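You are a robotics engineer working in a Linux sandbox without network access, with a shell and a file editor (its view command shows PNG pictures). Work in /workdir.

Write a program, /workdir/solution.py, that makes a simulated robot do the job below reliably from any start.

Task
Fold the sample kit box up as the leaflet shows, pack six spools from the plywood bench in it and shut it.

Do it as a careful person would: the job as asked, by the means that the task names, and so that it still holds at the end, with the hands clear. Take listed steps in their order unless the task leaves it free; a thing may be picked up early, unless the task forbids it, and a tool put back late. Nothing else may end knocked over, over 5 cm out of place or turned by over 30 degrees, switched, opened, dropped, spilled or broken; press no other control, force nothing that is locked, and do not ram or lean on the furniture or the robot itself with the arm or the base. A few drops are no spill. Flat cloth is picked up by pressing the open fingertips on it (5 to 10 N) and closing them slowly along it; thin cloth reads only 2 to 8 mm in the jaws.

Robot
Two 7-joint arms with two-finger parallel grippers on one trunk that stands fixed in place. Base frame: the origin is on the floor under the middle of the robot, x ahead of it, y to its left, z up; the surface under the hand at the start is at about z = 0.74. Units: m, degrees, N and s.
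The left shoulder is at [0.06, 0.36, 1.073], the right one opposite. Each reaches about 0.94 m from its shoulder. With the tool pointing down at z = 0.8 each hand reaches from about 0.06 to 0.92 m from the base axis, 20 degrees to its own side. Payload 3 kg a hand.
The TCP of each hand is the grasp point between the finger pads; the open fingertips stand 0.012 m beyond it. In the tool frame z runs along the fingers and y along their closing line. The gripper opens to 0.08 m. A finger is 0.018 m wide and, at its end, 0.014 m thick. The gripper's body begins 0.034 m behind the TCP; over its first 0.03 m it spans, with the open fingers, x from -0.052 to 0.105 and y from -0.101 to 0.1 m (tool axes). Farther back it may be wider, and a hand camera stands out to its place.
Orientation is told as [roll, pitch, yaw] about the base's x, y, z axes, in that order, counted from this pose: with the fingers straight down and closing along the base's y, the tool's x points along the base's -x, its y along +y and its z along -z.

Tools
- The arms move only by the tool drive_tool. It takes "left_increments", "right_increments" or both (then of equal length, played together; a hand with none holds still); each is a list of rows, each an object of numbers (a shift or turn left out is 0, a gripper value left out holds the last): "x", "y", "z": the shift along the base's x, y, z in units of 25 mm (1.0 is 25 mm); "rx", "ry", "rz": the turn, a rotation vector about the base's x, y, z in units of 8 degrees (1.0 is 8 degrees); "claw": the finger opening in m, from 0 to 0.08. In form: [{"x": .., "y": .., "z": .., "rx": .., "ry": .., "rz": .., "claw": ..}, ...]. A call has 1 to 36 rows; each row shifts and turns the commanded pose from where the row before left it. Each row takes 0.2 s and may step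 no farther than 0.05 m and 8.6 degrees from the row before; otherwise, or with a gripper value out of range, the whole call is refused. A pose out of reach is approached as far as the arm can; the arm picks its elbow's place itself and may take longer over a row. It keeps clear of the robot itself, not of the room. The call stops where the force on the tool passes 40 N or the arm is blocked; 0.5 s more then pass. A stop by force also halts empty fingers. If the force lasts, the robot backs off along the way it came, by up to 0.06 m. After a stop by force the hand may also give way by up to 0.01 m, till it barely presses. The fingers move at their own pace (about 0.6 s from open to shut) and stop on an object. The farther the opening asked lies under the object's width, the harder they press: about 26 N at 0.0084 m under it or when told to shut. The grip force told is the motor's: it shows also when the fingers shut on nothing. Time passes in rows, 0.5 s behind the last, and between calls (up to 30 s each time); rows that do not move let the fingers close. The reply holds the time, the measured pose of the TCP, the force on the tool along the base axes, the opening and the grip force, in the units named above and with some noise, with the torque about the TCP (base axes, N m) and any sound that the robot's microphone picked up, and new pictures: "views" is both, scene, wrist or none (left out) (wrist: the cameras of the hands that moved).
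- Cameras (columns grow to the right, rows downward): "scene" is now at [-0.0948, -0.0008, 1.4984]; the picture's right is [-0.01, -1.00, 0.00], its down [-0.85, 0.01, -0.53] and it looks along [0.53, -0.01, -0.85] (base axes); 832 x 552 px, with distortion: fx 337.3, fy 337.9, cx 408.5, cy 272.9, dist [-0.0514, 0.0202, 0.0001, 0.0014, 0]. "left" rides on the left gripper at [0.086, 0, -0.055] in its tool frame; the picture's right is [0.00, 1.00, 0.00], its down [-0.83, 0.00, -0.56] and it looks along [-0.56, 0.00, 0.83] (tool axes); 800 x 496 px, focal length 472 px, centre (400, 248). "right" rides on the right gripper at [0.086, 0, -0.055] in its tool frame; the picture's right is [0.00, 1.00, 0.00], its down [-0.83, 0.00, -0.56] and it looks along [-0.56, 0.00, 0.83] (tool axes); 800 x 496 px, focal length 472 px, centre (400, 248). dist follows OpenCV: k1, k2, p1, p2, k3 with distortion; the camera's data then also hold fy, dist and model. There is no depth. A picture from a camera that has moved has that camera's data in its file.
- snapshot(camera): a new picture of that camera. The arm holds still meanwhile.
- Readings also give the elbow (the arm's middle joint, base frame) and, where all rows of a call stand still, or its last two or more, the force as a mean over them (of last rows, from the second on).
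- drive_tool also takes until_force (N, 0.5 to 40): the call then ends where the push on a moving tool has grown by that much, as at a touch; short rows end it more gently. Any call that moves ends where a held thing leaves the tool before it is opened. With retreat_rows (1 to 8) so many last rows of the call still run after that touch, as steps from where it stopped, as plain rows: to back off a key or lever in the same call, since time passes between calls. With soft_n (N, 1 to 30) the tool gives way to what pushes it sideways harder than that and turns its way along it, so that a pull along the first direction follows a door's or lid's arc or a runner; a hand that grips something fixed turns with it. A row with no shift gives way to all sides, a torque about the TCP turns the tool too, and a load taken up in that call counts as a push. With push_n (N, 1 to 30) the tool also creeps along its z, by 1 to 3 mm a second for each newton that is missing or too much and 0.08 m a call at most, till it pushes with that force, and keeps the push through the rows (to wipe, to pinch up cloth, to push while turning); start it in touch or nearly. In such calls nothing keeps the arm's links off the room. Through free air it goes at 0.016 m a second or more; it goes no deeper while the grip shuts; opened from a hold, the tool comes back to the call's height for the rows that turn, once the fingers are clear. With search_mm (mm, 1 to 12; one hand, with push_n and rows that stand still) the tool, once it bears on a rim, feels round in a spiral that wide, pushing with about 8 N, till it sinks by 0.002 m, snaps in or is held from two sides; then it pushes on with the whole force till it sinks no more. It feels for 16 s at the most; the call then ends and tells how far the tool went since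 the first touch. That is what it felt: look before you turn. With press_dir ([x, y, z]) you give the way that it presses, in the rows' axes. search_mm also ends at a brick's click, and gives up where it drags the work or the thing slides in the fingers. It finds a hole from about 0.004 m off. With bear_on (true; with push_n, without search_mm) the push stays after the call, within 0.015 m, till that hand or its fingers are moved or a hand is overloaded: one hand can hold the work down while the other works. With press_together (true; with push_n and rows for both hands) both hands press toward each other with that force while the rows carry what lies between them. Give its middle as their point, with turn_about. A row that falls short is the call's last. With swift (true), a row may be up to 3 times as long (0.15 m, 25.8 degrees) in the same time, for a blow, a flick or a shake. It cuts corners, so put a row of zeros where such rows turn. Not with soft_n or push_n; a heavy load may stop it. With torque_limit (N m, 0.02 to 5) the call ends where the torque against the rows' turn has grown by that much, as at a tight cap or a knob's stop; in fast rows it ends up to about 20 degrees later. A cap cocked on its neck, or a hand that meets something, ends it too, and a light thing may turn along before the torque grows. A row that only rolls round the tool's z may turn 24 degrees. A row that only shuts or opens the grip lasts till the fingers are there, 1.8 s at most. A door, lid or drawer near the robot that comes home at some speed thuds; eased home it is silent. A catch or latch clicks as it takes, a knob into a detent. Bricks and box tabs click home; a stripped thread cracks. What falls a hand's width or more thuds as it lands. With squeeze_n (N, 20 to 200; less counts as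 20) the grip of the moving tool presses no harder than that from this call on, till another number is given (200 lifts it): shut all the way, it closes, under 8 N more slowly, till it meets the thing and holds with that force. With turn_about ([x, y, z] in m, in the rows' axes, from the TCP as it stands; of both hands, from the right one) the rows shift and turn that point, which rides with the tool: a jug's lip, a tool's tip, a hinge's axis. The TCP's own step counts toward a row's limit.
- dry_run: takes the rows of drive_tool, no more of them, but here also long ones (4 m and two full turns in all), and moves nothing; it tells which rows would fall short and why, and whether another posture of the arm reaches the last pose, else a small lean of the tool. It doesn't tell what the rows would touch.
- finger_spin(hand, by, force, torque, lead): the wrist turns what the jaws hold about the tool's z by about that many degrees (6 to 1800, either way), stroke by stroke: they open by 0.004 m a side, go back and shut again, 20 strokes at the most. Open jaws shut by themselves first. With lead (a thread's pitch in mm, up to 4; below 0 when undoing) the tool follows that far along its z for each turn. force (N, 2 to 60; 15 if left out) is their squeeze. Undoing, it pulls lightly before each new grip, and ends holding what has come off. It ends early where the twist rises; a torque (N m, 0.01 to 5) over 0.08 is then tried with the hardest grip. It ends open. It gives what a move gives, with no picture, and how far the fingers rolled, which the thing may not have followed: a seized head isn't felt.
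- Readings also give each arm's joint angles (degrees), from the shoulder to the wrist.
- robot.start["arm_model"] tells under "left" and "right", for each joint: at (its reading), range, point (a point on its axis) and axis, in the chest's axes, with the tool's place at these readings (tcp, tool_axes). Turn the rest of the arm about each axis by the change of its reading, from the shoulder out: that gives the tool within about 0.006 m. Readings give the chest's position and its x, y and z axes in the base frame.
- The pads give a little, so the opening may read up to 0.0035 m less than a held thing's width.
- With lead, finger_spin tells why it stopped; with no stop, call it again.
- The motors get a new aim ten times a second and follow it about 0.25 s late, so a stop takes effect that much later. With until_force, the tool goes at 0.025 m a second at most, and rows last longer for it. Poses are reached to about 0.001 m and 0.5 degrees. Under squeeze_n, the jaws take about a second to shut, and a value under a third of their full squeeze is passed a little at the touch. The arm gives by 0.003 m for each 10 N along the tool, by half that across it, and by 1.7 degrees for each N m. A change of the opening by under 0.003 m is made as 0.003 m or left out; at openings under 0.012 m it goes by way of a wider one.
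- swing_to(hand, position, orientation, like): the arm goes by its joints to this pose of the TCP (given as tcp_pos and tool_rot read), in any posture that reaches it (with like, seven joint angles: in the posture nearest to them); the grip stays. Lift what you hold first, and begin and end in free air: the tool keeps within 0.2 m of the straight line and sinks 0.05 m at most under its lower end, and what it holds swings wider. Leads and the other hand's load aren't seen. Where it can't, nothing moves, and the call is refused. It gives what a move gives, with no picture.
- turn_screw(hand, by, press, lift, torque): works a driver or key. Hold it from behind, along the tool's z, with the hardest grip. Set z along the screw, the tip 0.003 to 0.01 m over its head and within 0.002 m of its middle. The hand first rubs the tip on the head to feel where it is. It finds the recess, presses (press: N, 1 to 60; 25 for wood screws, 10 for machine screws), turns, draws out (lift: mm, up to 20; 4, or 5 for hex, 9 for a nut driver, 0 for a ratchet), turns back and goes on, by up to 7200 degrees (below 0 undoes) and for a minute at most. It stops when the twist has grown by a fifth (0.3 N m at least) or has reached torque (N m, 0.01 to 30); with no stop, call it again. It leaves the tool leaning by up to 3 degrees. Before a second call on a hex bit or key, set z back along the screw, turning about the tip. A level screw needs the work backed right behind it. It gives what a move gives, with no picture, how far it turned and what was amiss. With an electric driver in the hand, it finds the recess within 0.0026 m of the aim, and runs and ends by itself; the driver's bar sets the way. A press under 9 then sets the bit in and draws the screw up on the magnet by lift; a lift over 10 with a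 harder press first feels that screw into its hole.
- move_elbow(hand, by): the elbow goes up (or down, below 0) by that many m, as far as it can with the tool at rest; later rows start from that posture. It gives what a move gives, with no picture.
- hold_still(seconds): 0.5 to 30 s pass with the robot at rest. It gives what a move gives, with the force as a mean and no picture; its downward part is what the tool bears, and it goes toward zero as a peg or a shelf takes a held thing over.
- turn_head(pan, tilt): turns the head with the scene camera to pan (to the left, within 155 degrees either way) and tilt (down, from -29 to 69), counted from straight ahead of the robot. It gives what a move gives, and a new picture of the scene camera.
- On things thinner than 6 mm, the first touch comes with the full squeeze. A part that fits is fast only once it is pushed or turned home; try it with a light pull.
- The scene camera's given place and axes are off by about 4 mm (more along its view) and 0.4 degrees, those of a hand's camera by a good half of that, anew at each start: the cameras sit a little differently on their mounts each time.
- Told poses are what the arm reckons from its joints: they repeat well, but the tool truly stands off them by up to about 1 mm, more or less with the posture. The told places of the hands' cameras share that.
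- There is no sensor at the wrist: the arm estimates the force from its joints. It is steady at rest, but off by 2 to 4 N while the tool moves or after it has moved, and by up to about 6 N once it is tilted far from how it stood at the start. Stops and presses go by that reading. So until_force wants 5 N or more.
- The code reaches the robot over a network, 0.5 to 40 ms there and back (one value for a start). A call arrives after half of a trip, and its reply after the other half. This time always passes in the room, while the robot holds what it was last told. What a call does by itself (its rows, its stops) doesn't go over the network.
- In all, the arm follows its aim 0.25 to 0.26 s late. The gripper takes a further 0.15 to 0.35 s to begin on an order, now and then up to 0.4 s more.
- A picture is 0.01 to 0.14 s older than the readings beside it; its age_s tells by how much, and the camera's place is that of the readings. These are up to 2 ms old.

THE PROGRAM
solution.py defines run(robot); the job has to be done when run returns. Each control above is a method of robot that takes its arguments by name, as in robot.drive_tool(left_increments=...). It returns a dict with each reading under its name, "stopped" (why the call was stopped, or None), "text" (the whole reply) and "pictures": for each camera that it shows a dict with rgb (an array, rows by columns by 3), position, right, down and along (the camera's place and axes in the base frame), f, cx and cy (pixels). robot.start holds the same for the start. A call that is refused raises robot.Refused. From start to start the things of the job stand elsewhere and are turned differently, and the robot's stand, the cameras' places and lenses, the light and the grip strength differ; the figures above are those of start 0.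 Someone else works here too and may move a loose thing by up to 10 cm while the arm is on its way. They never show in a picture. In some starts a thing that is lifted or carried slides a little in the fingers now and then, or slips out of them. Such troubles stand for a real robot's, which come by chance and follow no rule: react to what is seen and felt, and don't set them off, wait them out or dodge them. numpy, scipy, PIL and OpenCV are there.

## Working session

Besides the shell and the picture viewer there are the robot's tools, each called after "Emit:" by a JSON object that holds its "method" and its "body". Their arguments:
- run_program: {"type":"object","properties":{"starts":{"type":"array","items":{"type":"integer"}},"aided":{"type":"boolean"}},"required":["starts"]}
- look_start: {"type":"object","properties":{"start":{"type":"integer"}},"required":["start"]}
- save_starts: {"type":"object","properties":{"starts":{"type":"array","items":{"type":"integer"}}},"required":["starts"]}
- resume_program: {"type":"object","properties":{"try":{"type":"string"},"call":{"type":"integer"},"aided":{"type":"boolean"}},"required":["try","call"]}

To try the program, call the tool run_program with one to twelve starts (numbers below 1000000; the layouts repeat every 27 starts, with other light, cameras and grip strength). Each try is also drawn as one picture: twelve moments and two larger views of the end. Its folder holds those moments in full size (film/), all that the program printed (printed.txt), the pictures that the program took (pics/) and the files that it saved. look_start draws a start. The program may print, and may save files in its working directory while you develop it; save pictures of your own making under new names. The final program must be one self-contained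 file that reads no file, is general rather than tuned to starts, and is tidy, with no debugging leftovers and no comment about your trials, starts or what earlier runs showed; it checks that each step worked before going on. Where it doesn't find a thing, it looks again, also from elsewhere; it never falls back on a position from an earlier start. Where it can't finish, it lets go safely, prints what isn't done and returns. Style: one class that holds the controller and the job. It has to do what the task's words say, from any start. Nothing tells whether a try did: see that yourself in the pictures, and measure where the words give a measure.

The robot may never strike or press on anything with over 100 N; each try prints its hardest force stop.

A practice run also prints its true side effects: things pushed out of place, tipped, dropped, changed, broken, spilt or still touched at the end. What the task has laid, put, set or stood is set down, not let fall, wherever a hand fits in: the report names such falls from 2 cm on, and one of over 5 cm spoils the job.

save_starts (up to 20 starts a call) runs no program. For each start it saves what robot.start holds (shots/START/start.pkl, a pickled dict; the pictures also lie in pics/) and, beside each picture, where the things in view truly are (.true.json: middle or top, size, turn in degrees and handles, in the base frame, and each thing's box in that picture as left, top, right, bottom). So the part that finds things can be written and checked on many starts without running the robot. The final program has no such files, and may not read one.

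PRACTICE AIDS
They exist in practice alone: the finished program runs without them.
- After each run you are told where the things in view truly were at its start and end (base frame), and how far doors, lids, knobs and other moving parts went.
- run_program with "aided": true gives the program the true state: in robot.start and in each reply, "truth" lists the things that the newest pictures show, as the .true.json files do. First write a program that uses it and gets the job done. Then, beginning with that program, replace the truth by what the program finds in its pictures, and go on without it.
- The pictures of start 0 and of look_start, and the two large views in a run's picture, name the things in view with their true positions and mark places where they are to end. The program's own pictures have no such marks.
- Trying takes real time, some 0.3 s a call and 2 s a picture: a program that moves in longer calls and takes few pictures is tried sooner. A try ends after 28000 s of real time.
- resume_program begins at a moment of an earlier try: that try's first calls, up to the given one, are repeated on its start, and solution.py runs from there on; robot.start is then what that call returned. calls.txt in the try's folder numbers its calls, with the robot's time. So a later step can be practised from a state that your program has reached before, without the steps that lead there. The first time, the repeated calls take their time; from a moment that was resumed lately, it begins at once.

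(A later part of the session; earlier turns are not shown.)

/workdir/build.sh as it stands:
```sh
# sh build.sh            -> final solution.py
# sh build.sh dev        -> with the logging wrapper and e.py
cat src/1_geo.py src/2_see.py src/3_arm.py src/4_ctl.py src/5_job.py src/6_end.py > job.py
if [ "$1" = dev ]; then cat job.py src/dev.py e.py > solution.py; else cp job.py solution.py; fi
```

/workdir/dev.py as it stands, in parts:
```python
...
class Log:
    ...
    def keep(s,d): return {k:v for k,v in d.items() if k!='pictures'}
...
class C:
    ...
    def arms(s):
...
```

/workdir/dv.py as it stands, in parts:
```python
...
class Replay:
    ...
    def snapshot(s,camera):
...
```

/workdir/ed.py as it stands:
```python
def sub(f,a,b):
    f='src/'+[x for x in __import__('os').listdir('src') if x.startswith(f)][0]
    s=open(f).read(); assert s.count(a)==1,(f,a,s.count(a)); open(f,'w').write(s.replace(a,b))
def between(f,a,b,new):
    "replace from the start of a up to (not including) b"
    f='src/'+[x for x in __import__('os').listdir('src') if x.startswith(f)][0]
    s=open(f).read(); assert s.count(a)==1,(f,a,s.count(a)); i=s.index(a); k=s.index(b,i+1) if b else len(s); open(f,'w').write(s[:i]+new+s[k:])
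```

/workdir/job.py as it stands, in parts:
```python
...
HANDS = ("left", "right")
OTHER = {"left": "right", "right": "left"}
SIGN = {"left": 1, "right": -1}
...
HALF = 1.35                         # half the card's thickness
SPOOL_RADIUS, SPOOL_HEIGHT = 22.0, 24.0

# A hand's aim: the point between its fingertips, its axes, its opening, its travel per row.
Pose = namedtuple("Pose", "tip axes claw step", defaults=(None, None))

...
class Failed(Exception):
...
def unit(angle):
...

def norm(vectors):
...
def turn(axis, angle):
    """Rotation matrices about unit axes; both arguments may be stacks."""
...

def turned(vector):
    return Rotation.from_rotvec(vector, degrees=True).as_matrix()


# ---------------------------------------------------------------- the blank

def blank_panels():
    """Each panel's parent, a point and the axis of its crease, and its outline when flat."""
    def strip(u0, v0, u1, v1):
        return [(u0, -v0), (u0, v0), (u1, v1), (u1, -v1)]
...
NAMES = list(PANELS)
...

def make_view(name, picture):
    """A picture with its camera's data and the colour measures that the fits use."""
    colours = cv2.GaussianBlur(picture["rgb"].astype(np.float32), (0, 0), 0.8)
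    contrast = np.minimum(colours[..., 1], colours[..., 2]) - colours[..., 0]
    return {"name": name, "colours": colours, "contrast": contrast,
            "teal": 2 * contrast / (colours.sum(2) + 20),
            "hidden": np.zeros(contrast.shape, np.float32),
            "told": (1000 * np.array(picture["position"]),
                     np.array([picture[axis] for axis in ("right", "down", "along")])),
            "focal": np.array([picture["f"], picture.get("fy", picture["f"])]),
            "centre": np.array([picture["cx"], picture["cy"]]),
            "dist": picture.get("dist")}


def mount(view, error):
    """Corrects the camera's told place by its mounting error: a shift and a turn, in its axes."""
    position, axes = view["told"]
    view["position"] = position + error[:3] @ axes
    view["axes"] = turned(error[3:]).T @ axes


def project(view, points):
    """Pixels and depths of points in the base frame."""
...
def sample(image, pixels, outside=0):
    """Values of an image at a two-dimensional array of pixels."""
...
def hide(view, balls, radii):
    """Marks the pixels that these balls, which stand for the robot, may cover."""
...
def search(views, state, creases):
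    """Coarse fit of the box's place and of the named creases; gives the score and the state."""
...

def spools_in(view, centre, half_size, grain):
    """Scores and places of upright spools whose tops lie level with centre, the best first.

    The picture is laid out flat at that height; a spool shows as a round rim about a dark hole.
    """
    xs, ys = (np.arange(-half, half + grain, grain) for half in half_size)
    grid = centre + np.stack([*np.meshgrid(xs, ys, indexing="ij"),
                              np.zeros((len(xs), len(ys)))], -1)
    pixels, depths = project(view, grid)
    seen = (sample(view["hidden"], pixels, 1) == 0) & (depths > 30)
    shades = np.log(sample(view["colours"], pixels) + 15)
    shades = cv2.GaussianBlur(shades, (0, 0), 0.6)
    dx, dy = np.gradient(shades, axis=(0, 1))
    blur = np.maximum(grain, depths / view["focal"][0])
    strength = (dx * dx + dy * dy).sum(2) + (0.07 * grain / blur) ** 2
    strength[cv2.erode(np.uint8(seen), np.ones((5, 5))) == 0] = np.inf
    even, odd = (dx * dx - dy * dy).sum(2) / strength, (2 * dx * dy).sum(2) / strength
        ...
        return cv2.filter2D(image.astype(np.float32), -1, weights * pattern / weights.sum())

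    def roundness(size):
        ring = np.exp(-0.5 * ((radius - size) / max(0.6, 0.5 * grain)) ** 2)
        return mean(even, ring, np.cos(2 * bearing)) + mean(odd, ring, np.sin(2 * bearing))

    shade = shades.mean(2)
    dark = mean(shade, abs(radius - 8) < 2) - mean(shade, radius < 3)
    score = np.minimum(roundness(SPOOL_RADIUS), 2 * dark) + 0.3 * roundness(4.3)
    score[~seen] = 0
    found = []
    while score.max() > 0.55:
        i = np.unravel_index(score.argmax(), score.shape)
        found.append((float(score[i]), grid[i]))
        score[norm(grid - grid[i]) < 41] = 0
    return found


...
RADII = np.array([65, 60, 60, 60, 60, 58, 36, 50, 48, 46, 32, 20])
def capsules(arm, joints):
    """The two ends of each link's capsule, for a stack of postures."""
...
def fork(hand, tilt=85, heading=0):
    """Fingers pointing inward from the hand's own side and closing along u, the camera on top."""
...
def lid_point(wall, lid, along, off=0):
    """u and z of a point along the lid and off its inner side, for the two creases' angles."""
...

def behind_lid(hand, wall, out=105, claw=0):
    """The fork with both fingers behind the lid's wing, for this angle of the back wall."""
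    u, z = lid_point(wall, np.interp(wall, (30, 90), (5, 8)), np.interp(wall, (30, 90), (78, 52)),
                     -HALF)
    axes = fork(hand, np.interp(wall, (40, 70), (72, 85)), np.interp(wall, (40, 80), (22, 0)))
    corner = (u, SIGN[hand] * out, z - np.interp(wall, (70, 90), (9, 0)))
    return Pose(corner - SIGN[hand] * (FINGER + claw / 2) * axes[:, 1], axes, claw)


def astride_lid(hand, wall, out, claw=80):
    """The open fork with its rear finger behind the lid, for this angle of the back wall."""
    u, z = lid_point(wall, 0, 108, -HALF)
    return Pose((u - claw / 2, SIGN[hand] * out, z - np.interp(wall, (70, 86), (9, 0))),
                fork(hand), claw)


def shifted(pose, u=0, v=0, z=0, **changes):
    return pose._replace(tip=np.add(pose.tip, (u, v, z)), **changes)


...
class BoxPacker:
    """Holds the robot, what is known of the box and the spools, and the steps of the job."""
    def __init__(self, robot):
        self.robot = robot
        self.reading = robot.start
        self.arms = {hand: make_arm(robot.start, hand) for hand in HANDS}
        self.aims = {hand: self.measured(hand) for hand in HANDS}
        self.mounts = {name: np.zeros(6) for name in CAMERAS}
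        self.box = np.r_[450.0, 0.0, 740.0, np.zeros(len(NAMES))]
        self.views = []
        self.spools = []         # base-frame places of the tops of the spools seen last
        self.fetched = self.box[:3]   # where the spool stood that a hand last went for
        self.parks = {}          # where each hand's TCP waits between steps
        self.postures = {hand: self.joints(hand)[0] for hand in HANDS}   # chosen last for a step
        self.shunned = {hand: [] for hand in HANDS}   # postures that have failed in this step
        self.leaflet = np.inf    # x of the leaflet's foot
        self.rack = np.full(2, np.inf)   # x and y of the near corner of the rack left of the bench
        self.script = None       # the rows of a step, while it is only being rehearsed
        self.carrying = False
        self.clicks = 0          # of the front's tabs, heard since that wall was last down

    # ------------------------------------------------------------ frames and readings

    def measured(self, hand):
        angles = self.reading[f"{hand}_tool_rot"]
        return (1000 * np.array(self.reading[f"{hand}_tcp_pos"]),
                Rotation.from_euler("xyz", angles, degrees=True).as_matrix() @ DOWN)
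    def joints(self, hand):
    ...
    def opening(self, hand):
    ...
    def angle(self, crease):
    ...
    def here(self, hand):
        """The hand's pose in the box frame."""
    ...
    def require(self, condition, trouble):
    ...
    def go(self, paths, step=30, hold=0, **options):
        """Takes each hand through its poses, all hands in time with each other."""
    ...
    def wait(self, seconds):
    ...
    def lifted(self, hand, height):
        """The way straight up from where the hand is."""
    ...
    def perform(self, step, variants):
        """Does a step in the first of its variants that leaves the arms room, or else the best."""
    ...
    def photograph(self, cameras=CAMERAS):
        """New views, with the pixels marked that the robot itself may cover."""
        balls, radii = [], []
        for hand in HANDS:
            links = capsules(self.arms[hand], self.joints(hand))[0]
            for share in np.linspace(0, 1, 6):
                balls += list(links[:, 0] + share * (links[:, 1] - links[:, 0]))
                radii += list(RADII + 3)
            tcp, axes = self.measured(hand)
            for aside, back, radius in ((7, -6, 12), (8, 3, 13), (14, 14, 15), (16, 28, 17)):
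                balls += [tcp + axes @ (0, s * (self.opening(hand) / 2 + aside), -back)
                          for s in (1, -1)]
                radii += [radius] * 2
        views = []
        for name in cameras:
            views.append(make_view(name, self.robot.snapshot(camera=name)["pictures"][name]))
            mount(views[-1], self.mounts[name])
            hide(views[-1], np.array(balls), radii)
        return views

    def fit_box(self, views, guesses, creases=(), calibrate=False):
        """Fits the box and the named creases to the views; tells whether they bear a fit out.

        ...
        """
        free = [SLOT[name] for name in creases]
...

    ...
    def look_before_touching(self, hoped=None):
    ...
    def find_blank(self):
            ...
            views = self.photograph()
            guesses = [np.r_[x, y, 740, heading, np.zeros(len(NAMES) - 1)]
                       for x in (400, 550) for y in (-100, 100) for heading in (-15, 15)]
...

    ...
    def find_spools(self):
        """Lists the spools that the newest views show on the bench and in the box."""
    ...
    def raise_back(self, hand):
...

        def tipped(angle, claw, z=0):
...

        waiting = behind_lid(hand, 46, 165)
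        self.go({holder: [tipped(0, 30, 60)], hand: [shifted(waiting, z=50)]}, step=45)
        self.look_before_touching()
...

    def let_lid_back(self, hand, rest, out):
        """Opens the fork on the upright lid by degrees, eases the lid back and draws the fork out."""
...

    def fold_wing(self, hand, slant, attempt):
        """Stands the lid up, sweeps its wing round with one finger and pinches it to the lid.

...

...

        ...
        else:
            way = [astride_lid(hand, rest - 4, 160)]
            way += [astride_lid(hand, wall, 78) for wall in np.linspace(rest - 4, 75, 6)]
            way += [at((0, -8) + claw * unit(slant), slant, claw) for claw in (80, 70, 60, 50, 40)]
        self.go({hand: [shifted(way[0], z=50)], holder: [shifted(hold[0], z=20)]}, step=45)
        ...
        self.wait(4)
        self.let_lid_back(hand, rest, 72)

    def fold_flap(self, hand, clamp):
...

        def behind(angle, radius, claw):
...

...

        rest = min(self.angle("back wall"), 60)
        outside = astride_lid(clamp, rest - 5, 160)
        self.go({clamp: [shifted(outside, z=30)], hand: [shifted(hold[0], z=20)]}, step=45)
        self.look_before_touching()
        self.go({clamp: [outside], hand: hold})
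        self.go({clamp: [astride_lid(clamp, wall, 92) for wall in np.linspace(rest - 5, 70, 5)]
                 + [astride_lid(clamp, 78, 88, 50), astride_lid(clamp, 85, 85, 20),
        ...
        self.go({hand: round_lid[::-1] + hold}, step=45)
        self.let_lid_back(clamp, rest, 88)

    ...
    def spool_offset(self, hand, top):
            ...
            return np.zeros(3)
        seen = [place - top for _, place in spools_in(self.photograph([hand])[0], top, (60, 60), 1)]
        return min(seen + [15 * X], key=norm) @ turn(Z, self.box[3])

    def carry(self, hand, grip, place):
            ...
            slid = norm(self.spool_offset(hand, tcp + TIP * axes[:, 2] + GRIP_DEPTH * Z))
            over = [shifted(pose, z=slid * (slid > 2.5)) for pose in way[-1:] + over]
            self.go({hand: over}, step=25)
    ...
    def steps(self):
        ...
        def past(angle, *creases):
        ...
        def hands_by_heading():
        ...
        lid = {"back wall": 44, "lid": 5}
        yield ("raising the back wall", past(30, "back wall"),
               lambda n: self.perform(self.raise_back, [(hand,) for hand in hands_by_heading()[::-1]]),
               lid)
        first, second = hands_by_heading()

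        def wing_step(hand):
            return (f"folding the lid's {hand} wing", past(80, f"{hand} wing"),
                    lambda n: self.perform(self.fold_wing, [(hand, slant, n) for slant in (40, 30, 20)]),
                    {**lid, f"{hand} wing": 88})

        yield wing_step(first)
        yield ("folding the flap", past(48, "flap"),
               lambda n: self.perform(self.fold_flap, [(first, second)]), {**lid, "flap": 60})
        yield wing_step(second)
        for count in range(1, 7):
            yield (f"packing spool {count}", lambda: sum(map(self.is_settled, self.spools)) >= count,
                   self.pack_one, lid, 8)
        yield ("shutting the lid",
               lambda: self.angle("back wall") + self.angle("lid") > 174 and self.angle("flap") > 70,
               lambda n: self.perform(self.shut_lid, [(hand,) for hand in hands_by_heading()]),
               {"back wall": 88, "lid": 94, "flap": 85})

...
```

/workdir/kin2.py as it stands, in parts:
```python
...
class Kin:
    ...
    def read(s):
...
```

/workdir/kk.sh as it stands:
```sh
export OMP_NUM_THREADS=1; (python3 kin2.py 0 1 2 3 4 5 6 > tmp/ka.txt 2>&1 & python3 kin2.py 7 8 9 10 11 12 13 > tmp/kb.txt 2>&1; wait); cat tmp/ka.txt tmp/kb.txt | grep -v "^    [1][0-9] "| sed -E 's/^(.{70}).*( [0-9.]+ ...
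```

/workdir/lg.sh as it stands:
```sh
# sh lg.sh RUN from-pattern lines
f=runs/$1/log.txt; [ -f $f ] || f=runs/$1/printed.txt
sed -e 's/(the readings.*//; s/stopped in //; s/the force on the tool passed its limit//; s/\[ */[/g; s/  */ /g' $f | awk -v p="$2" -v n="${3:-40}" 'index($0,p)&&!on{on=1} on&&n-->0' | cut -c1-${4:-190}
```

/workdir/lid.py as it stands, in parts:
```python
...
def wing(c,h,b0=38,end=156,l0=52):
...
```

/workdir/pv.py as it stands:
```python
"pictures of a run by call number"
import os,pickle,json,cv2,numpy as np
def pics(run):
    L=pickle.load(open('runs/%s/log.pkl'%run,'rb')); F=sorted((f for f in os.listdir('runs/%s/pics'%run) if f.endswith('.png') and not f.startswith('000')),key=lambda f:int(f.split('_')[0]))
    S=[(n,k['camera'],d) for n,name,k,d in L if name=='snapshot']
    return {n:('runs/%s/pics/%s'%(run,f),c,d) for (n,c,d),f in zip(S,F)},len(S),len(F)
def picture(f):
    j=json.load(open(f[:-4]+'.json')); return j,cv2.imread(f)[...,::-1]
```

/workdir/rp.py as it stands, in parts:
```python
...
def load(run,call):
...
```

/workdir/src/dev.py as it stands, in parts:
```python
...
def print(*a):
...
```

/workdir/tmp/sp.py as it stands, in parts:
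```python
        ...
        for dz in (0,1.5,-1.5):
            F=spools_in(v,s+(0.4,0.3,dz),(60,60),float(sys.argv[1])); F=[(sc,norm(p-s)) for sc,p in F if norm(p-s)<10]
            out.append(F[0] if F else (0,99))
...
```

View /workdir/tmp/a.png

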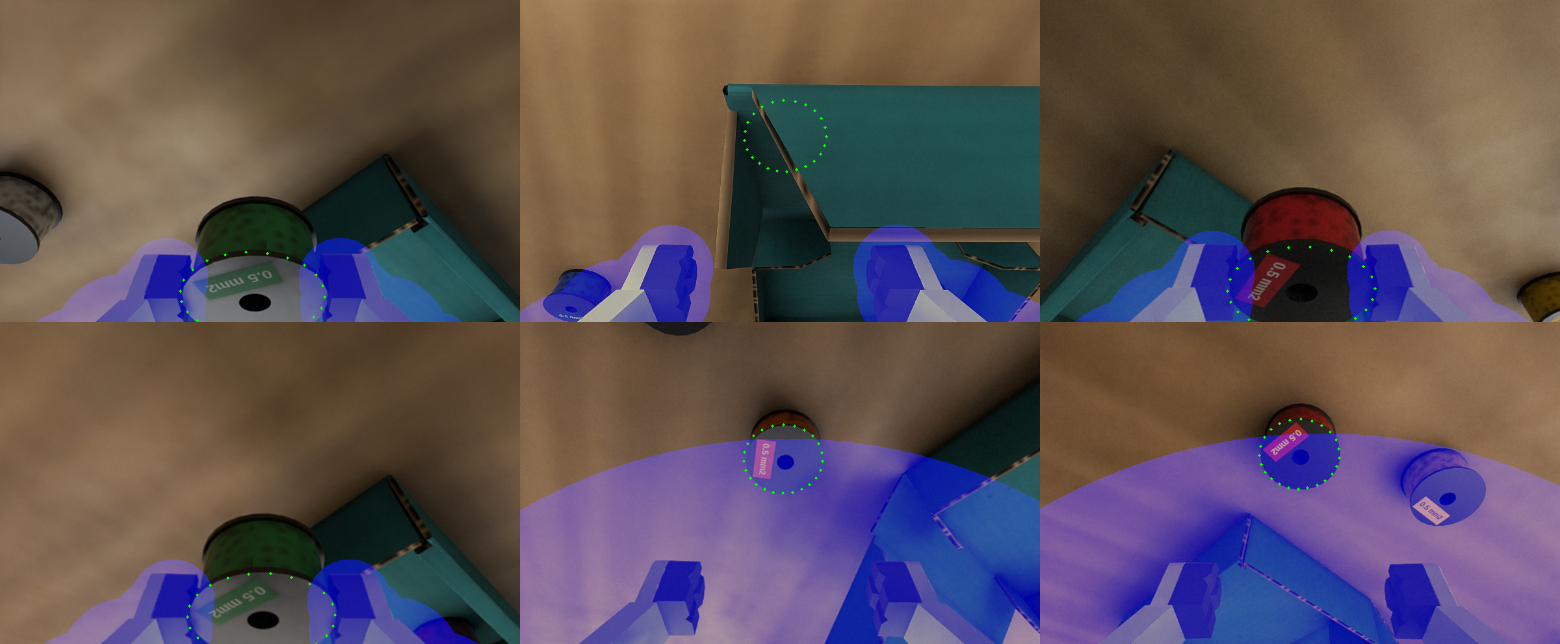

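```bash
cd /workdir && grep -B7 -A22 "While carrying" runs/054_start32/log.txt | cut -c1-200; echo; grep -B6 -A16 "While carrying" runs/054_start40/log.txt | cut -c1-200
```

```text
== packing spool 1 (call 263, t512)
  move_spool['right', [409.0, -193.0, 764.0], [-23.0, -52.0, 27.0], 45, 45, 0] merits[25]
266 t522  L[169.6 276.1 238.3] F[2 0 0] o80.1 R[ -78.9 -173.2  101.5] F[-1  1 -1] o57.9 
268 t523  R[ -78.9 -174.1   38.5] F[ 0 -1 -1] o57.9 
269 t525  R[ -79.2 -173.8   11.2] F[ 0  0 -1] o57.9 
270 t526  R[ -79.2 -173.8   11.2] F[ 0  0 -1] o42.9 
271 t528  R[ -45.6 -150.6   60.4] F[-1  0  0] o18.7 STOP stopped in row 4 (right hand): the held thing left the tool; the commanded pose is now the measured one
While carrying a spool: stopped in row 4 (right hand): the held thing left the tool; the commanded pose is now the measured one
packing spool 1: the spool has slipped out of the grip
272 t531  R[ -45.  -151.   111.7] F[-1  0 -1] o29.0 
273 t533  L[143.1 211.9 237.9] F[1 0 0] o80.1 R[ -44.3 -251.8  237.6] F[-2  1 -2] o29.0 
276 t538  L[143.3 211.7 238.3] F[ 1  0 -1] o80.1 R[ -44.5 -252.1  238. ] F[ 0  0 -1] o80.1 
  fit@279 ok 1041/1147 [416.7  -2.6 740.2  22.1] err[-0.3  0.4  0.1] t0 BW=40(?)[48/55] LID=0(0)[83/86]
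  move_spool['right', [331.0, -187.0, 764.0], [-23.0, -52.0, 27.0], 45, 45, 0] merits[25]
285 t552  L[169.4 276.5 237.8] F[ 1 -1 -1] o80.1 R[-149.3 -139.   101.1] F[-1  2 -1] o58.1 
287 t553  R[-147.6 -138.5   37.7] F[0 1 0] o58.1 
288 t555  R[-148.2 -139.1   10.7] F[ 0 -1  0] o58.1 
289 t557  R[-148.2 -139.    10.6] F[ 0 -1  0] o42.9 
290 t559  R[ -23.2 -134.    60.3] F[ 0 -1 -1] o42.9 
292 t561  R[-23.9 -51.6  75.4] F[0 1 0] o42.9 
293 t564  R[-23.2 -51.3  13.8] F[ 1  1 -1] o42.9 STOP stopped in row 13 (right hand): the force on the tool changed by as much as was asked; the commanded pose now lies on the row's line, as far along
294 t568  R[-23.1 -52.3 124.5] F[0 0 0] o49.1 
295 t569  L[143.3 211.7 237.7] F[0 2 1] o80.1 R[ -45.5 -252.1  237.8] F[-2  1 -1] o49.1 
298 t574  L[143.7 211.3 238.2] F[ 0  1 -1] o80.1 R[ -45.4 -251.2  238.4] F[ 0  1 -2] o80.1 
  fit@301 ok 1035/1150 [415.7  -2.7 740.2  21.8] err[-0.3  0.3 -0.2] t0 BW=40(?)[49/56] LID=0(-0)[81/86]
== packing spool 2 (call 301, t574)
  move_spool['right', [502.0, -193.0, 764.0], [27.0, -52.0, 27.0], -45, -45, 0] merits[25]
304 t585  L[169.9 276.7 237.7] F[ 2  0 -1] o80.1 R[   8.9 -208.1  100.8] F[ 1  0 -2] o58.1 
306 t586  R[   8.3 -206.6   38.5] F[-2  1 -1] o58.1 
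307 t588  R[   8.6 -207.1   11.3] F[-1  0 -1] o58.1 

  move_spool['right', [642.0, -217.0, 765.0], [27.0, 0.0, 27.0], 60, 45, 0] merits[25]
402 t733  L[-93.7 306.4 238.6] F[ 0 -3  0] o79.8 R[ 207.8 -183.3  101.3] F[-1  0  0] o58.0 
404 t734  R[ 207.6 -183.4   38. ] F[ 0 -1  1] o58.0 
405 t736  R[ 208.1 -183.2   11.4] F[-1 -1  0] o58.0 
406 t738  R[ 208.2 -183.2   11.4] F[-1 -1  0] o42.6 
407 t740  R[  85.7 -205.1   59.7] F[-1 -2  0] o18.3 STOP stopped in row 9 (right hand): the held thing left the tool; the commanded pose is now the measured one
While carrying a spool: stopped in row 9 (right hand): the held thing left the tool; the commanded pose is now the measured one
packing spool 6: the spool has slipped out of the grip
408 t744  R[  85.1 -205.4  111.3] F[-2 -2 -1] o27.9 
409 t745  L[-72.2 238.4 238. ] F[-1  1  2] o79.8 R[  72.6 -239.   237.5] F[-2 -1 -2] o27.9 
412 t749  L[-73.  238.9 238. ] F[ 0 -2  0] o79.8 R[  72.4 -239.4  238.3] F[ 1 -1 -1] o79.6 
  fit@415 ok*** 560/666 [495.   19.1 740.5 -16.9] err[-1.   0.1  0.1] t0 BW=42(?)[26/37] LID=1(-0)[11/15]
  move_spool['right', [561.0, -215.0, 765.0], [27.0, 0.0, 27.0], 45, 45, 0] merits[25]
418 t758  L[-93.3 305.7 238.4] F[ 1 -2 -1] o79.8 R[ 131.4 -204.8  101.1] F[-2  1  0] o57.5 
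420 t759  R[ 132.5 -204.7   38.4] F[-1 -2  1] o57.5 
421 t761  R[ 132.4 -204.3   11.2] F[-1  0  0] o57.5 
422 t763  R[ 132.4 -204.4   11.1] F[-1  0  0] o42.8 
423 t765  R[ -23.2 -136.    60.1] F[ 0 -2  0] o42.8 
425 t768  R[26.7 -0.3 75.7] F[-3 -2  0] o42.8 
426 t771  R[26.7 -0.1 14.2] F[-1 -1  1] o42.8 STOP stopped in row 13 (right hand): the force on the tool changed by as much as was asked; the commanded pose now lies on the row's line, as far along as
427 t774  R[-22.9  -0.6 124.7] F[1 0 1] o48.9 
428 t777  L[-72.5 239.2 238.6] F[-1 -1  1] o79.8 R[  72.6 -238.7  237.3] F[ 0 -1  1] o48.9 
431 t782  L[-73.6 239.4 237.8] F[ 0 -2  1] o79.8 R[  72.4 -238.9  238.3] F[-1 -2  0] o79.8 
```

```bash
cd /workdir && cat > tmp/e3.py <<'E'
from ed import *
between('2','def make_view(name, picture):','def mount(view, error):','''def tealness(colours):
    """By how much green and blue both outweigh red, as it is and as a share of the brightness."""
    contrast = np.minimum(colours[..., 1], colours[..., 2]) - colours[..., 0]
    return contrast, 2 * contrast / (colours.sum(-1) + 20)


def make_view(name, picture):
    """A picture with its camera's data. The card's print serves to take its colour cast out."""
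    colours = cv2.GaussianBlur(picture["rgb"].astype(np.float32), (0, 0), 0.8)
    view = {"name": name, "colours": colours, "hidden": np.zeros(colours.shape[:2], np.float32),
            "told": (1000 * np.array(picture["position"]),
                     np.array([picture[axis] for axis in ("right", "down", "along")])),
            "focal": np.array([picture["f"], picture.get("fy", picture["f"])]),
            "centre": np.array([picture["cx"], picture["cy"]]),
            "dist": picture.get("dist")}
    mount(view, np.zeros(6))
    on_bench = sample(colours, project(view, level_grid((500, 0, BENCH), (280, 300), 6))[0])
    printed = on_bench[tealness(on_bench)[1] > 0.13]
    if len(printed) > 100:
        gains = TEAL / np.median(printed, 0)
        colours *= gains / gains[1]
    view["contrast"], view["teal"] = tealness(colours)
    return view


''')
sub('2','''    xs, ys = (np.arange(-half, half + grain, grain) for half in half_size)
    grid = centre + np.stack([*np.meshgrid(xs, ys, indexing="ij"),
                              np.zeros((len(xs), len(ys)))], -1)
''','''    grid = level_grid(centre, half_size, grain)
''')
sub('1','''def turned(vector):
    return Rotation.from_rotvec(vector, degrees=True).as_matrix()
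''','''def turned(vector):
    return Rotation.from_rotvec(vector, degrees=True).as_matrix()


def level_grid(centre, half_size, grain):
    """A level rectangle of points about centre."""
    xs, ys = (np.arange(-half, half + grain, grain) for half in half_size)
    return centre + xs[:, None, None] * X + ys[:, None] * Y
''')
sub('1',"SPOOL_RADIUS, SPOOL_HEIGHT = 22.0, 24.0\n","SPOOL_RADIUS, SPOOL_HEIGHT = 22.0, 24.0\nBENCH = 740.0                       # its height, until it has been felt\nTEAL = np.array([45, 95, 92])       # the card's print in white light\n")
sub('4',"np.r_[450.0, 0.0, 740.0, np.zeros","np.r_[450.0, 0.0, BENCH, np.zeros")
sub('5',"np.r_[x, y, 740, heading","np.r_[x, y, BENCH, heading")
sub('2',"def spools_in(view, centre, half_size, grain):","def spools_in(view, centre, half_size, grain, held=False):")
sub('2','''a spool shows as a round rim about a dark hole.
    """''','''a spool shows as a round rim about a dark hole.
    The rim of a held spool is hidden, so the hole alone counts.
    """''')
sub('2',"    score = np.minimum(roundness(SPOOL_RADIUS), 2 * dark) + 0.3 * roundness(4.3)\n","    score = np.minimum(roundness(4.3 if held else SPOOL_RADIUS), 2 * dark) + 0.3 * roundness(4.3)\n")
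between('4','        balls, radii = [], []\n        for hand in HANDS:','    def fit_box(','''        views = []
        for name in cameras:
            views.append(make_view(name, self.robot.snapshot(camera=name)["pictures"][name]))
            mount(views[-1], self.mounts[name])
            for hand in HANDS:
                links = capsules(self.arms[hand], self.joints(hand))[0]
                seen = slice(7 if hand == name else None)  # no camera sees its own wrist
                for share in np.linspace(0, 1, 6):
                    hide(views[-1], share * links[seen, 0] + (1 - share) * links[seen, 1],
                         RADII[seen] + 3)
                tcp, axes = self.measured(hand)
                fingers = [(0, s * (self.opening(hand) / 2 + aside), -back) for s in (1, -1)
                           for aside, back in ((7, -6), (8, 3), (14, 14), (16, 28))]
                hide(views[-1], tcp + fingers @ axes.T, (12, 13, 15, 17) * 2)
        return views

''')
sub('6','''        seen = [place - top for _, place in spools_in(self.photograph([hand])[0], top, (60, 60), 1)]
        return min(seen + [15 * X], key=norm) @ turn(Z, self.box[3])''','''        seen = spools_in(self.photograph([hand])[0], top, (60, 60), 1, self.carrying)
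        return min([place - top for _, place in seen] + [15 * X], key=norm) @ turn(Z, self.box[3])''')
E
PYTHONPATH=.:$PYTHONPATH python3 tmp/e3.py; sh build.sh dev; sed -i 's/float(sys.argv\[1\]));/float(sys.argv[1]),held);/' tmp/sp.py; PYTHONPATH=.:$PYTHONPATH python3 tmp/sp.py 1
cat > tmp/fb.py <<'E'
"first fit and spool search on all saved starts"
import pickle,json,os,sys
from job import *
np.set_printoptions(suppress=True,linewidth=220,precision=2)
class R:
    class Refused(Exception): pass
import job
res=[]
for i in sorted(map(int,os.listdir('shots')))[int(sys.argv[1])::2]:
    st=pickle.load(open('shots/%d/start.pkl'%i,'rb')); T=json.load(open('shots/%d/pics/000_scene.true.json'%i))['things']; b=[x for x in T if x['name']=='sample kit box'][0]
    r=R(); r.start=st; r.snapshot=lambda camera:st; j=BoxPacker(r); views=j.photograph()
    got=[]; keep=job.refine
    def spy(*a): got.append(keep(*a)); return got[-1]
    job.refine=spy
    guesses=[np.r_[x,y,BENCH,h,np.zeros(len(NAMES)-1)] for x in (400,550) for y in (-100,100) for h in (-15,15)]
    ok=j.fit_box(views,[max((search(views[:1],g,()) for g in guesses),key=lambda x:x[0])[1]],calibrate=True); job.refine=keep
    j.views=views; j.find_spools(); P=np.array([x['centre'][:2] for x in T if x['name']=='spool'])*1000; err=[norm(P-x[:2]).min() for x in j.spools]
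    res.append((round(got[0][3].sum()/got[0][2].sum(),2),i,ok,j.box[[0,1,3]]-(b['centre'][0]*1000,b['centre'][1]*1000,b['yaw']+90),len(P),len(j.spools),round(max(err),1)))
res.sort(key=lambda x:x[0])
for x in res[:4]+[x for x in res[4:] if x[4]!=x[5] or x[6]>5 or abs(x[3]).max()>3]: print(*x)
E
export OMP_NUM_THREADS=1; (PYTHONPATH=.:$PYTHONPATH python3 tmp/fb.py 0 & PYTHONPATH=.:$PYTHONPATH python3 tmp/fb.py 1; wait)
```

```text
held False 114 [[0.   0.94 0.99 1.09 1.14]
 [0.   0.93 0.97 1.09 1.14]
 [0.   0.95 1.   1.09 1.14]] err [0.67 1.75]
   ('053_start0', 377, array([ 0, 99,  0, 99,  0, 99]))
   ('053_start0', 389, array([ 0, 99,  0, 99,  0, 99]))
   ('053_start0', 401, array([ 0, 99,  0, 99,  0, 99]))
held True 63 [[0.81 0.98 1.11 1.19 1.26]
 [0.9  1.05 1.13 1.2  1.26]
 [0.78 0.94 1.09 1.16 1.25]] err [1.57 2.68]
   ('053_start13', 446, array([0.81, 1.57, 0.9 , 3.73, 0.78, 1.76]))
   ('054_start32', 335, array([0.83, 2.73, 0.9 , 1.7 , 0.8 , 4.97]))
   ('054_start31', 403, array([0.9 , 2.2 , 1.05, 1.58, 0.89, 5.13]))
0.89 29 True [-0.38  0.13  0.38] 6 6 2.6
0.91 137 True [ 0.95 -2.82  0.32] 6 6 3.8
0.94 110 True [ 1.93 -0.18  0.19] 6 6 3.4
0.95 35 True [ 1.23 -0.37 -0.41] 6 6 3.6
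0.95 62 True [ 3.52 -0.26 -0.4 ] 6 6 5.6
0.97 87 True [-2.06 -4.65 -0.01] 6 6 7.0
0.98 56 True [ 3.26 -0.92  0.18] 6 6 4.4
0.98 108 True [ 4.61 -1.8   0.1 ] 6 6 7.2
0.91 34 True [ 2.06 -0.79 -0.45] 6 6 3.3
0.93 7 True [ 0.72 -0.45 -0.31] 6 6 1.8
0.96 9 True [ 0.78 -1.37 -0.04] 6 6 3.7
0.96 13 True [ 3.23 -1.93  0.42] 6 6 4.5
0.96 115 True [ 4.83 -0.8  -0.33] 6 6 6.5
0.97 36 True [ 2.24 -1.9  -0.2 ] 6 6 5.3
0.98 119 True [ 2.33 -2.83  0.  ] 6 6 5.9
0.98 140 True [ 3.73  0.12 -0.08] 6 6 3.7
```

```bash
cd /workdir && cat > tmp/e4.py <<'E'
from ed import *
between('3','def astride_lid(','def shifted(','''def astride_lid(hand, slope, out, claw=80):
    """The open fork with its rear finger behind the lid and the other clear of a folded wing."""
    roll = np.interp(slope, (50, 78), (22, 0))
    u, z = (lid_point(slope, 0, 108, -HALF) + claw / 2 * unit(180 - roll)
            - np.interp(slope, (70, 86), (9, 0)) * unit(90 - roll))
    return Pose((u, SIGN[hand] * out, z), turn(Y, roll) @ fork(hand), claw)


''')
sub('3',"def behind_lid(hand, wall, out=105, claw=0):","def behind_lid(hand, wall, out, claw=0):")
between('5','    def let_lid_back(','    def fold_wing(','''    def lid_slope(self):
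        u, z = lid_point(self.angle("back wall"), self.angle("lid"), 108)
        return np.degrees(np.arctan2(z, u - 71.5))

    def let_lid_back(self, hand, out):
        """Opens the fork on the upright lid by degrees, eases the lid back and draws the fork out."""
        pose = self.here(hand)
        self.go({hand: [pose._replace(claw=claw) for claw in range(16, 81, 8)]
                 + [astride_lid(hand, slope, out) for slope in (70, 64, 58, 53, 48)]}, step=12)
        outside = astride_lid(hand, 48, 165)
        self.go({hand: [shifted(outside._replace(step=12), v=-SIGN[hand] * 35), outside,
                        shifted(outside, z=40)]})
        self.go({OTHER[hand]: self.lifted(OTHER[hand], 90)})

''')
sub('5','''            way = [astride_lid(hand, rest - 4, 160)]
            way += [astride_lid(hand, wall, 78) for wall in np.linspace(rest - 4, 75, 6)]
''','''            slopes = np.linspace(min(self.lid_slope(), 65) - 5, 75, 6)
            way = [astride_lid(hand, slopes[0], 160)] + [astride_lid(hand, x, 78) for x in slopes]
''')
sub('5',"self.let_lid_back(hand, rest, 72)","self.let_lid_back(hand, 72)")
sub('5',"self.let_lid_back(clamp, rest, 88)","self.let_lid_back(clamp, 88)")
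sub('5','''        rest = min(self.angle("back wall"), 60)
        outside = astride_lid(clamp, rest - 5, 160)
''','''        slopes = np.linspace(min(self.lid_slope(), 65) - 6, 70, 5)
        outside = astride_lid(clamp, slopes[0], 160)
''')
sub('5',"[astride_lid(clamp, wall, 92) for wall in np.linspace(rest - 5, 70, 5)]","[astride_lid(clamp, slope, 92) for slope in slopes]")
between('5',"        waiting = behind_lid(hand, 46, 165)\n","    def lid_slope(",'''        def behind(wall):
            return behind_lid(hand, wall, 105 if self.angle(f"{hand} wing") < 15 else 80)

        waiting, leaving = behind_lid(hand, 46, 165), behind_lid(hand, 36, 165)
        self.go({holder: [tipped(0, 30, 60)], hand: [shifted(waiting, z=50)]}, step=45)
        self.look_before_touching()
        self.go({holder: [tipped(0, 30, 45), tipped(0, 30), tipped(0, 16), tipped(0, 0)],
                 hand: [waiting]}, hold=3)
        self.require(6 < self.opening(holder) < 13, "the front wall is not in the grip")
        self.go({holder: [tipped(angle, 0, 0.5) for angle in np.linspace(0, 23, 7)]})
        self.go({hand: [behind(46)]})
        shares = np.linspace(0, 1, 9)[1:]
        self.go({holder: [tipped(23 * (1 - share), 0, -3 * share ** 4) for share in shares],
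                 hand: [behind(46 + 4 * share) for share in shares]}, step=10)
        self.go({hand: [behind(wall) for wall in np.linspace(50, 94, 9)]}, step=12)
        self.wait(3)
        self.go({hand: [behind(wall) for wall in np.linspace(90, 36, 6)] + [leaving]}, step=20)
        self.go({holder: [tipped(0, 0)] + [tipped(0, 30)] * 3 + [tipped(0, 30, 70)],
                 hand: [leaving] * 4 + [shifted(leaving, z=50)]})

''')
between('6','''        yield ("raising the back wall"''','''        for count in range(1, 7):''','''        first, second = hands_by_heading()
        raised = past(32, "back wall")

        def raise_back(_):
            self.perform(self.raise_back, [(second,), (first,)])

        def wing_step(hand):
            return (f"folding the lid's {hand} wing", past(80, f"{hand} wing"),
                    lambda n: self.perform(self.fold_wing, [(hand, slant, n) for slant in (40, 30, 20)])
                    if raised() else raise_back(n), {**lid, f"{hand} wing": 88})

        yield "raising the back wall", raised, raise_back, lid
        yield wing_step(first)
        yield ("folding the flap", past(48, "flap"),
               lambda n: self.perform(self.fold_flap, [(first, second)][::1] and [(first, second)])
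               if raised() else raise_back(n), {**lid, "flap": 60})
        yield wing_step(second)
''')
sub('6',"[(first, second)][::1] and [(first, second)]","[(first, second)]")
sub('6',"over = [shifted(pose, z=slid * (slid > 2.5)) for pose in way[-1:] + over]","over = [shifted(pose, z=max(slid - 2, 0)) for pose in way[-1:] + over]")
E
PYTHONPATH=.:$PYTHONPATH python3 tmp/e4.py; sh build.sh dev; sh kk.sh | grep -A3 -E "wing|flap|raise_back"; for s in 29 34 40 32; do sh lg.sh 054_start$s "rolling the front in (call" 32 150 | tail -22 | grep -vE "swing|o80|o79"; done
```

```text
== raise_back 7 [25. 25. 25. 25. 25. 25. 
== fold_wing 14 [-12.   1.   5.  13.  21.
   -12 #5 r40,0,:-49 r30,0,:-27 r20,0,:-12 3.9s | l reach 30 @12% d81 | r leaf -12 @25% d178 | arms 53 @20% 9/5
     1 #2 r40,0,:-33 r30,0,:-10 r20,0,:1 3.5s | l q2 24 @29% d66 | r leaf 1 @24% d111 | arms 72 @58% 9/10
     5 #6 r40,0,:-30 r30,0,:-5 r20,0,:5 3.9s | l reach 30 @10% d69 | r leaf 5 @23% d158 | arms 72 @57% 9/10
== fold_flap 7 [23. 25. 25. 25. 25. 25. 
== move_spool 42 [12. 15. 15. 18. 18. 20. 
== shut_lid 7 [13. 13. 13. 13. 13. 13. 
== fold_side 14 [15. 15. 15. 15. 15. 15. 
--
== raise_back 7 [25. 25. 25. 25. 25. 25. 
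== fold_wing 14 [-9. 11. 13. 16. 17. 25. 
    -9 #13 l40,0,:-313 l30,0,:-23 l20,0,:-9 4.1s | l leaf -9 @25% d107 | r reach 30 @93% d77 | arms 72 @58% 10/9
== fold_flap 7 [16. 25. 25. 25. 25. 25. 
== move_spool 42 [15. 20. 20. 21. 21. 22. 
== shut_lid 7 [13. 13. 13. 13. 13. 13. 
144 t265 L[-181. 50.2 21.6] F[0 1 1] o0.0 (r F[-1 -1 23]) 
 fit@147 ok*** 146/166 [492.4 -132.8 740.3 16.1] err[0.4 -0.8 0.1] t0 FW=23(23)[10/10]
148 t273 L[-61.6 50. 50.2] F[-5 0 6] o39.6 (r F[0 0 22]) 
149 t274 L[-56. 49.7 44.9] F[-7 0 11] o39.6 (r F[0 0 22]) 
150 t277 L[-60.3 50.5 13.3] F[3 -1 7] o27.7 (r F[1 0 22]) 
151 t280 L[-66.9 50.5 13.1] F[-10 4 8] o8.8 (r F[5 -1 18]) 
152 t284 L[-67.1 49.4 10.1] F[-3 8 24] o9.0 (r F[5 -1 18]) 
153 t288 L[-67.1 49. 4.3] F[-1 -2 12] o9.2 (r F[3 -1 19]) 
154 t290 L[-67.2 49.5 57.3] F[-1 0 1] o26.2 (r F[3 -1 19]) 
155 t293 L[-64.4 45.6 48.2] F[0 5 16] o0.0 (r F[3 -1 18]) heard: click, click 
156 t296 L[-63.9 45.5 47.7] F[1 6 25] o0.0 (r F[4 -1 18]) 
157 t297 L[-64.8 115.5 72.8] F[1 0 1] o0.0 (r F[2 -2 19]) 
158 t299 R[52.7 -5. 89.1] F[-1 0 0] o29.5 
159 t302 L[65.9 239.9 237.9] F[1 1 2] o0.0 R[-77.6 -237.8 238.5] F[0 0 2] o29.5 
 fit@166 ok 1019/1061 [492.7 -132.1 740.3 15.7] err[-0.3 -0.1 -0.3] t0 FW=89(89)[171/175] !TOP=90(84) !IN=90(95)
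== raising the back wall (call 166, t307)
 raise_back['left'] merits[25]
171 t319 L[159.5 168.6 128.4] F[-4 2 0] o0.0 R[-68.4 -9.6 80.1] F[0 1 1] o30.4 
 fit@174 ok 541/566 [491.8 -133. 740.3 15.6] err[-1.2 -1. -0.4] t0 !TOP=90(84) !IN=90(95)
175 t323 L[159.9 168.6 78.2] F[-3 3 1] o0.0 R[-68.7 -9.9 19.1] F[1 0 1] o9.2 
135 t248 (l F[3 2 14]) R[-122.6 -50.9 81.4] F[-6 -1 4] o0.0 
136 t250 (l F[1 2 14]) R[-181. -50.7 21.3] F[0 -1 -1] o0.0 
 fit@139 ok*** 129/177 [583.1 13.3 740.8 4.8] err[2.1 0.3 -0.2] t0 FW=19(20)[22/22]
140 t258 (l F[3 4 14]) R[-61.5 -50.5 49.5] F[-3 0 4] o39.3 
141 t260 (l F[3 4 14]) R[-56.3 -50.3 43.2] F[-2 0 7] o41.6 
142 t263 (l F[3 3 14]) R[-61.8 -51.4 12.6] F[1 0 3] o27.4 
143 t266 (l F[7 5 13]) R[-66.4 -51.5 12.2] F[-10 -4 4] o8.9 
144 t270 (l F[6 4 13]) R[-66.9 -51.3 10. ] F[-4 -3 22] o9.2 
145 t274 (l F[5 5 14]) R[-67.4 -50.7 3.5] F[0 1 11] o9.2 
146 t276 (l F[4 5 14]) R[-68.9 -52.1 57.4] F[0 0 -2] o26.4 
147 t279 (l F[4 4 14]) R[-64.9 -46.2 47.7] F[-3 -3 12] o0.0 heard: click, click 
148 t282 (l F[5 4 13]) R[-64.4 -46.5 47.1] F[-7 -5 27] o0.0 
149 t283 (l F[4 5 15]) R[-66.6 -115.5 73. ] F[0 0 -1] o0.0 
150 t285 L[49.2 6.6 89.7] F[-2 2 0] o30.0 
151 t287 L[11.1 245.5 238.3] F[1 2 1] o30.0 R[-26.6 -251. 237.7] F[0 -1 -2] o0.0 
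 fit@158 ok 843/876 [583.2 13.3 740.8 5.6] err[0.2 -0.7 0.6] t0 FW=90(89)[112/116] !TOP=90(85) !IN=90(94)
== raising the back wall (call 158, t294)
 raise_back['left'] merits[25]
161 t303 L[159.2 169.4 128.4] F[0 -1 -1] o0.0 R[-68.6 -9.4 80. ] F[0 -3 0] o30.4 
 fit@164 ok 541/576 [582.7 13.1 740.8 5.4] err[-0.3 -0.9 0.4] t0 !TOP=90(85) !IN=90(94)
165 t306 L[159.5 169.6 78.2] F[1 -2 0] o0.0 R[-67.9 -9.4 19.5] F[1 -1 0] o9.2 
143 t252 R[51.1 -6.9 6.2] F[-5 -2 20] o29.6 
144 t253 L[-174.8 50.1 -0.2] F[-3 -1 0] o0.0 (r F[-5 -1 20]) 
145 t254 L[-174.5 50.1 0.1] F[-5 0 0] o0.0 (r F[-4 -1 20]) 
146 t260 L[-120.1 49.9 82.3] F[-5 -1 6] o0.0 (r F[-2 0 19]) 
147 t262 L[-181.6 49.7 21.4] F[0 -1 1] o0.0 (r F[-2 0 19]) 
 fit@150 ok*** 134/162 [504.3 20.3 740.5 -18.8] err[-0.7 -0.7 0.2] t0 FW=21(21)[11/11]
151 t270 L[-61.5 49.7 49.6] F[-6 -1 6] o39.3 (r F[-1 1 18]) 
152 t272 L[-55.5 49.7 43.4] F[-4 -1 10] o41.6 (r F[-1 1 18]) 
153 t275 L[-61.7 50.3 13.4] F[3 -1 4] o27.5 (r F[-1 1 18]) 
154 t277 L[-65.7 50.6 13. ] F[-12 2 10] o8.8 (r F[2 1 17]) 
155 t281 L[-65.8 50.1 10.3] F[-5 2 28] o9.2 (r F[2 1 16]) 
156 t285 L[-65.8 49.9 4.2] F[-5 -1 16] o9.2 (r F[1 0 17]) 
157 t287 L[-66.5 49.7 58.5] F[0 -1 1] o26.2 (r F[1 0 18]) 
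158 t290 L[-63.8 44.9 48. ] F[-3 1 17] o0.0 (r F[1 0 17]) heard: click, click 
159 t293 L[-63.7 44.9 47.6] F[-4 0 28] o0.0 (r F[1 1 17]) 
160 t294 L[-65.4 114.2 73.6] F[-1 -2 0] o0.0 (r F[1 -1 18]) 
161 t295 R[49.6 -5. 88.7] F[-1 0 0] o29.6 
162 t297 L[-86.8 234.3 238.7] F[0 -1 1] o0.0 R[69.4 -234.8 237.2] F[-1 0 -1] o29.6 
 fit@169 ok 586/636 [505.8 19.9 740.5 -19.5] err[-0.2 -0.1 -0.5] t0 FW=90(?)[121/128] !TOP=90(84) !IN=90(95)
== raising the back wall (call 169, t302)
 raise_back['right'] merits[25]
 fit@141 ok*** 119/163 [422.3 2.6 740.2 20. ] err[0.3 0.6 -0. ] t0 FW=20(21)[12/12]
142 t264 (l F[2 2 21]) R[-61.3 -49.9 48.9] F[-3 2 3] o38.9 
143 t265 (l F[2 2 22]) R[-55.1 -49.9 43.7] F[-3 0 6] o41.1 
144 t268 (l F[3 2 21]) R[-60.8 -49.8 13.1] F[2 1 2] o27.7 
145 t270 (l F[3 2 21]) R[-62.4 -49.8 13. ] F[-6 2 5] o19.6 
146 t272 (l F[5 1 20]) R[-66.3 -50.2 13.1] F[-10 1 5] o9.7 
147 t276 (l F[5 1 20]) R[-66.6 -50. 11.2] F[-9 0 28] o9.2 heard: click, click 
148 t278 (l F[4 1 21]) R[-66.8 -49.3 57.5] F[-1 1 -2] o26.4 
149 t281 (l F[5 1 20]) R[-63.6 -44.7 48.5] F[-1 1 14] o0.0 
150 t284 (l F[5 0 20]) R[-63.1 -44.7 47.2] F[-4 2 29] o0.0 
151 t285 (l F[4 2 21]) R[-64.9 -114.8 73.6] F[-1 2 -2] o0.0 
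152 t286 L[51.9 5.4 89.6] F[3 0 0] o30.6 
153 t289 L[124.3 217.3 239.1] F[0 0 1] o30.6 R[-41.5 -251.3 238.2] F[-1 2 -1] o0.0 
 fit@160 ok 910/974 [422.9 2.3 740.2 20.5] err[-0.1 0.3 -0.5] t0 FW=90(?)[119/126]
 spools 6 err[1.3 1.1 78.2 0.7 1.3 2.3] true 5 tilts [0, 0, 0, 0, 0]
== raising the back wall (call 160, t295)
 raise_back['left'] merits[25]
162 t303 L[159.8 169.5 128.1] F[0 -2 3] o0.0 R[-68.2 -9.5 79.8] F[-1 1 -2] o29.7 
 fit@165 ok 429/457 [423.1 1. 740.2 20.6] err[0.1 -1. -0.4] t0
166 t307 L[159.3 169.6 78.5] F[-1 -1 2] o0.0 R[-68. -9.7 19.6] F[0 2 -2] o9.5 
167 t309 R[-76.1 -10.1 20.2] F[1 1 -2] o9.5 
```

```bash
cd /workdir && cat > tmp/top.py <<'E'
import glob,re,pickle
for d in sorted(glob.glob('runs/05[34]_start*')):
    t=open(d+'/log.txt').read()
    if 'rolling the front' not in t or 'raising the back' not in t: continue
    t=t[t.index('== rolling the front'):t.index('== raising the back')]
    L=pickle.load(open(d+'/log.pkl','rb')); n1=int(re.findall(r'fit@(\d+)',t)[-1]); tops=[]
    for n,name,k,r in L:
        T=r.get('truth') or []; T=T.get('things',[]) if isinstance(T,dict) else T
        for x in T:
            if x['name'].endswith('wall top') and n>=n1-2 and (not tops or abs(tops[-1][1]-x['now'])>1): tops.append((n,x['now']))
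    lines=[l for l in t.split('\n') if re.search(r'o(0\.0|8\.\d|9\.\d|10\.\d)',l) and re.search(r'\[ *-6\d',l)]
    s=[]
    for l in lines[-6:]:
        m=re.search(r'[LR]\[ *(-6\d\.\d*) +\S+ +(\S+?) *\] F\[ *(\S+) +\S+ +(\S+?)\]',l)
        if m: s.append('%s/%s/%sN%s'%(m[1],m[2],m[4],'*'*l.count('click')))
    print(d[5:].replace('start',''),tops,' '.join(s))
E
python3 tmp/top.py
```

```text
053_0 [(165, 88.2), (181, 87.1)] -66.5/13.5/6N -66.8/10.4/32N** -64.3/48.9/19N -64.1/48.4/32N -65.1/90./0N
053_1 [(160, 86.6), (178, 85.4)] -66.6/12.2/2N -66.6/8.1/20N** -64.3/48.8/18N -64.3/48.5/26N -64.7/90.1/-1N
053_11 [(177, 90.5), (195, 89.3)] -67./13.7/11N -67.2/9.9/26N** -64.2/48.4/18N -63.8/47.7/26N -64./89.3/-1N
053_12 [(158, 80.6)] -68.5/12.3/7N -68.7/8.9/2N**
053_13 [(184, 84.2), (199, 82.3), (200, 81.1), (521, 82.7)] -64.2/11.6/0N -64.2/10.3/26N -64.3/6.3/20N** -63.5/50.1/23N -63.4/49.8/29N -63.1/90./2N
053_2 [(159, 79.6)] -68.5/13.7/8N -68.3/11.6/28N**
053_4 [(160, 90.3), (178, 89.0)] -66.6/13.4/8N -67.1/8.9/26N** -64.6/48./18N -64.1/47.1/28N -65.5/90./-2N
053_5 [(163, 83.9), (178, 82.0)] -66.1/12.4/7N -66./10./27N -66./5.5/17N** -65.1/49.6/22N -64.9/49.2/29N -66.1/89.6/-2N
053_6 [(183, 88.9)] -66.4/13.3/7N -66.3/9.3/28N** -64.4/49.1/22N -64.3/48.7/29N -64.9/90.7/0N
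053_7 [(192, 84.5), (208, 83.2), (209, 82.0)] -64.3/11.4/-1N -64.2/11.1/22N -64.3/4.2/8N** -63.8/47.4/10N -63.4/46.6/22N -63.6/90.6/-1N
053_8 [(159, 88.5), (174, 87.2)] -67.7/12.3/5N -67.6/10./25N** -63.9/48.6/18N -63.1/47.7/25N -63.1/90.1/2N
053_9 [(164, 89.9), (179, 88.4)] -67.7/13./9N -68./9.1/23N** -65.1/48.1/17N -65.1/47.5/25N -66.8/89.2/1N
054_27 [(165, 87.0), (178, 85.5)] -63.4/13.1/5N -63.4/13.1/8N -63.5/8.6/26N** -63.9/47.2/18N -63.7/46.8/28N -65.5/72.9/0N
054_29 [(164, 84.0), (179, 82.4), (182, 80.9)] -66.9/13.1/8N -67.1/10.1/24N -67.1/4.3/12N -64.4/48.2/16N** -63.9/47.7/25N -64.8/72.8/1N
054_30 [(188, 86.3)] -64.8/15.2/10N -64.7/12.9/33N** -65./47.3/14N -64.1/46.6/27N -66.1/73.8/0N
054_31 [(167, 92.6), (182, 90.7), (201, 89.5)] -67.4/13.1/7N -67.8/7.6/28N** -64.2/47.5/17N -64./46.7/31N -64.9/72.8/0N
054_32 [(158, 90.7), (173, 89.1)] -66.3/13.1/5N -66.6/11.2/28N** -63.6/48.5/14N -63.1/47.2/29N -64.9/73.6/-2N
054_34 [(156, 84.7), (169, 82.7), (172, 81.1)] -66.4/12.2/4N -66.9/10./22N -67.4/3.5/11N -64.9/47.7/12N** -64.4/47.1/27N -66.6/73./-1N
054_35 [(165, 90.0), (180, 88.6)] -66.8/13.4/8N -66.9/8.8/22N** -64./47.8/16N -63.8/47./28N -65.5/72.6/-2N
054_36 [(169, 89.3), (184, 87.4), (204, 85.8)] -66.2/13.5/-2N -66.2/13.4/6N -66./9.7/24N** -64.2/48./14N -63.7/47.3/28N -65.8/73.3/-1N
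054_37 [(168, 92.2), (183, 90.8)] -67.3/12.3/5N -67.1/8.4/26N** -63.2/47.6/15N -62.9/46.6/28N -64.5/72.4/0N
054_39 [(190, 90.8), (206, 89.4)] -66.8/13.1/9N -66.9/8.6/23N** -64.7/47.5/14N -64.4/46.9/26N -66.3/73.6/0N
054_40 [(167, 84.1), (180, 83.0), (183, 81.7)] -65.7/13./10N -65.8/10.3/28N -65.8/4.2/16N -63.8/48./17N** -63.7/47.6/28N -65.4/73.6/0N
```

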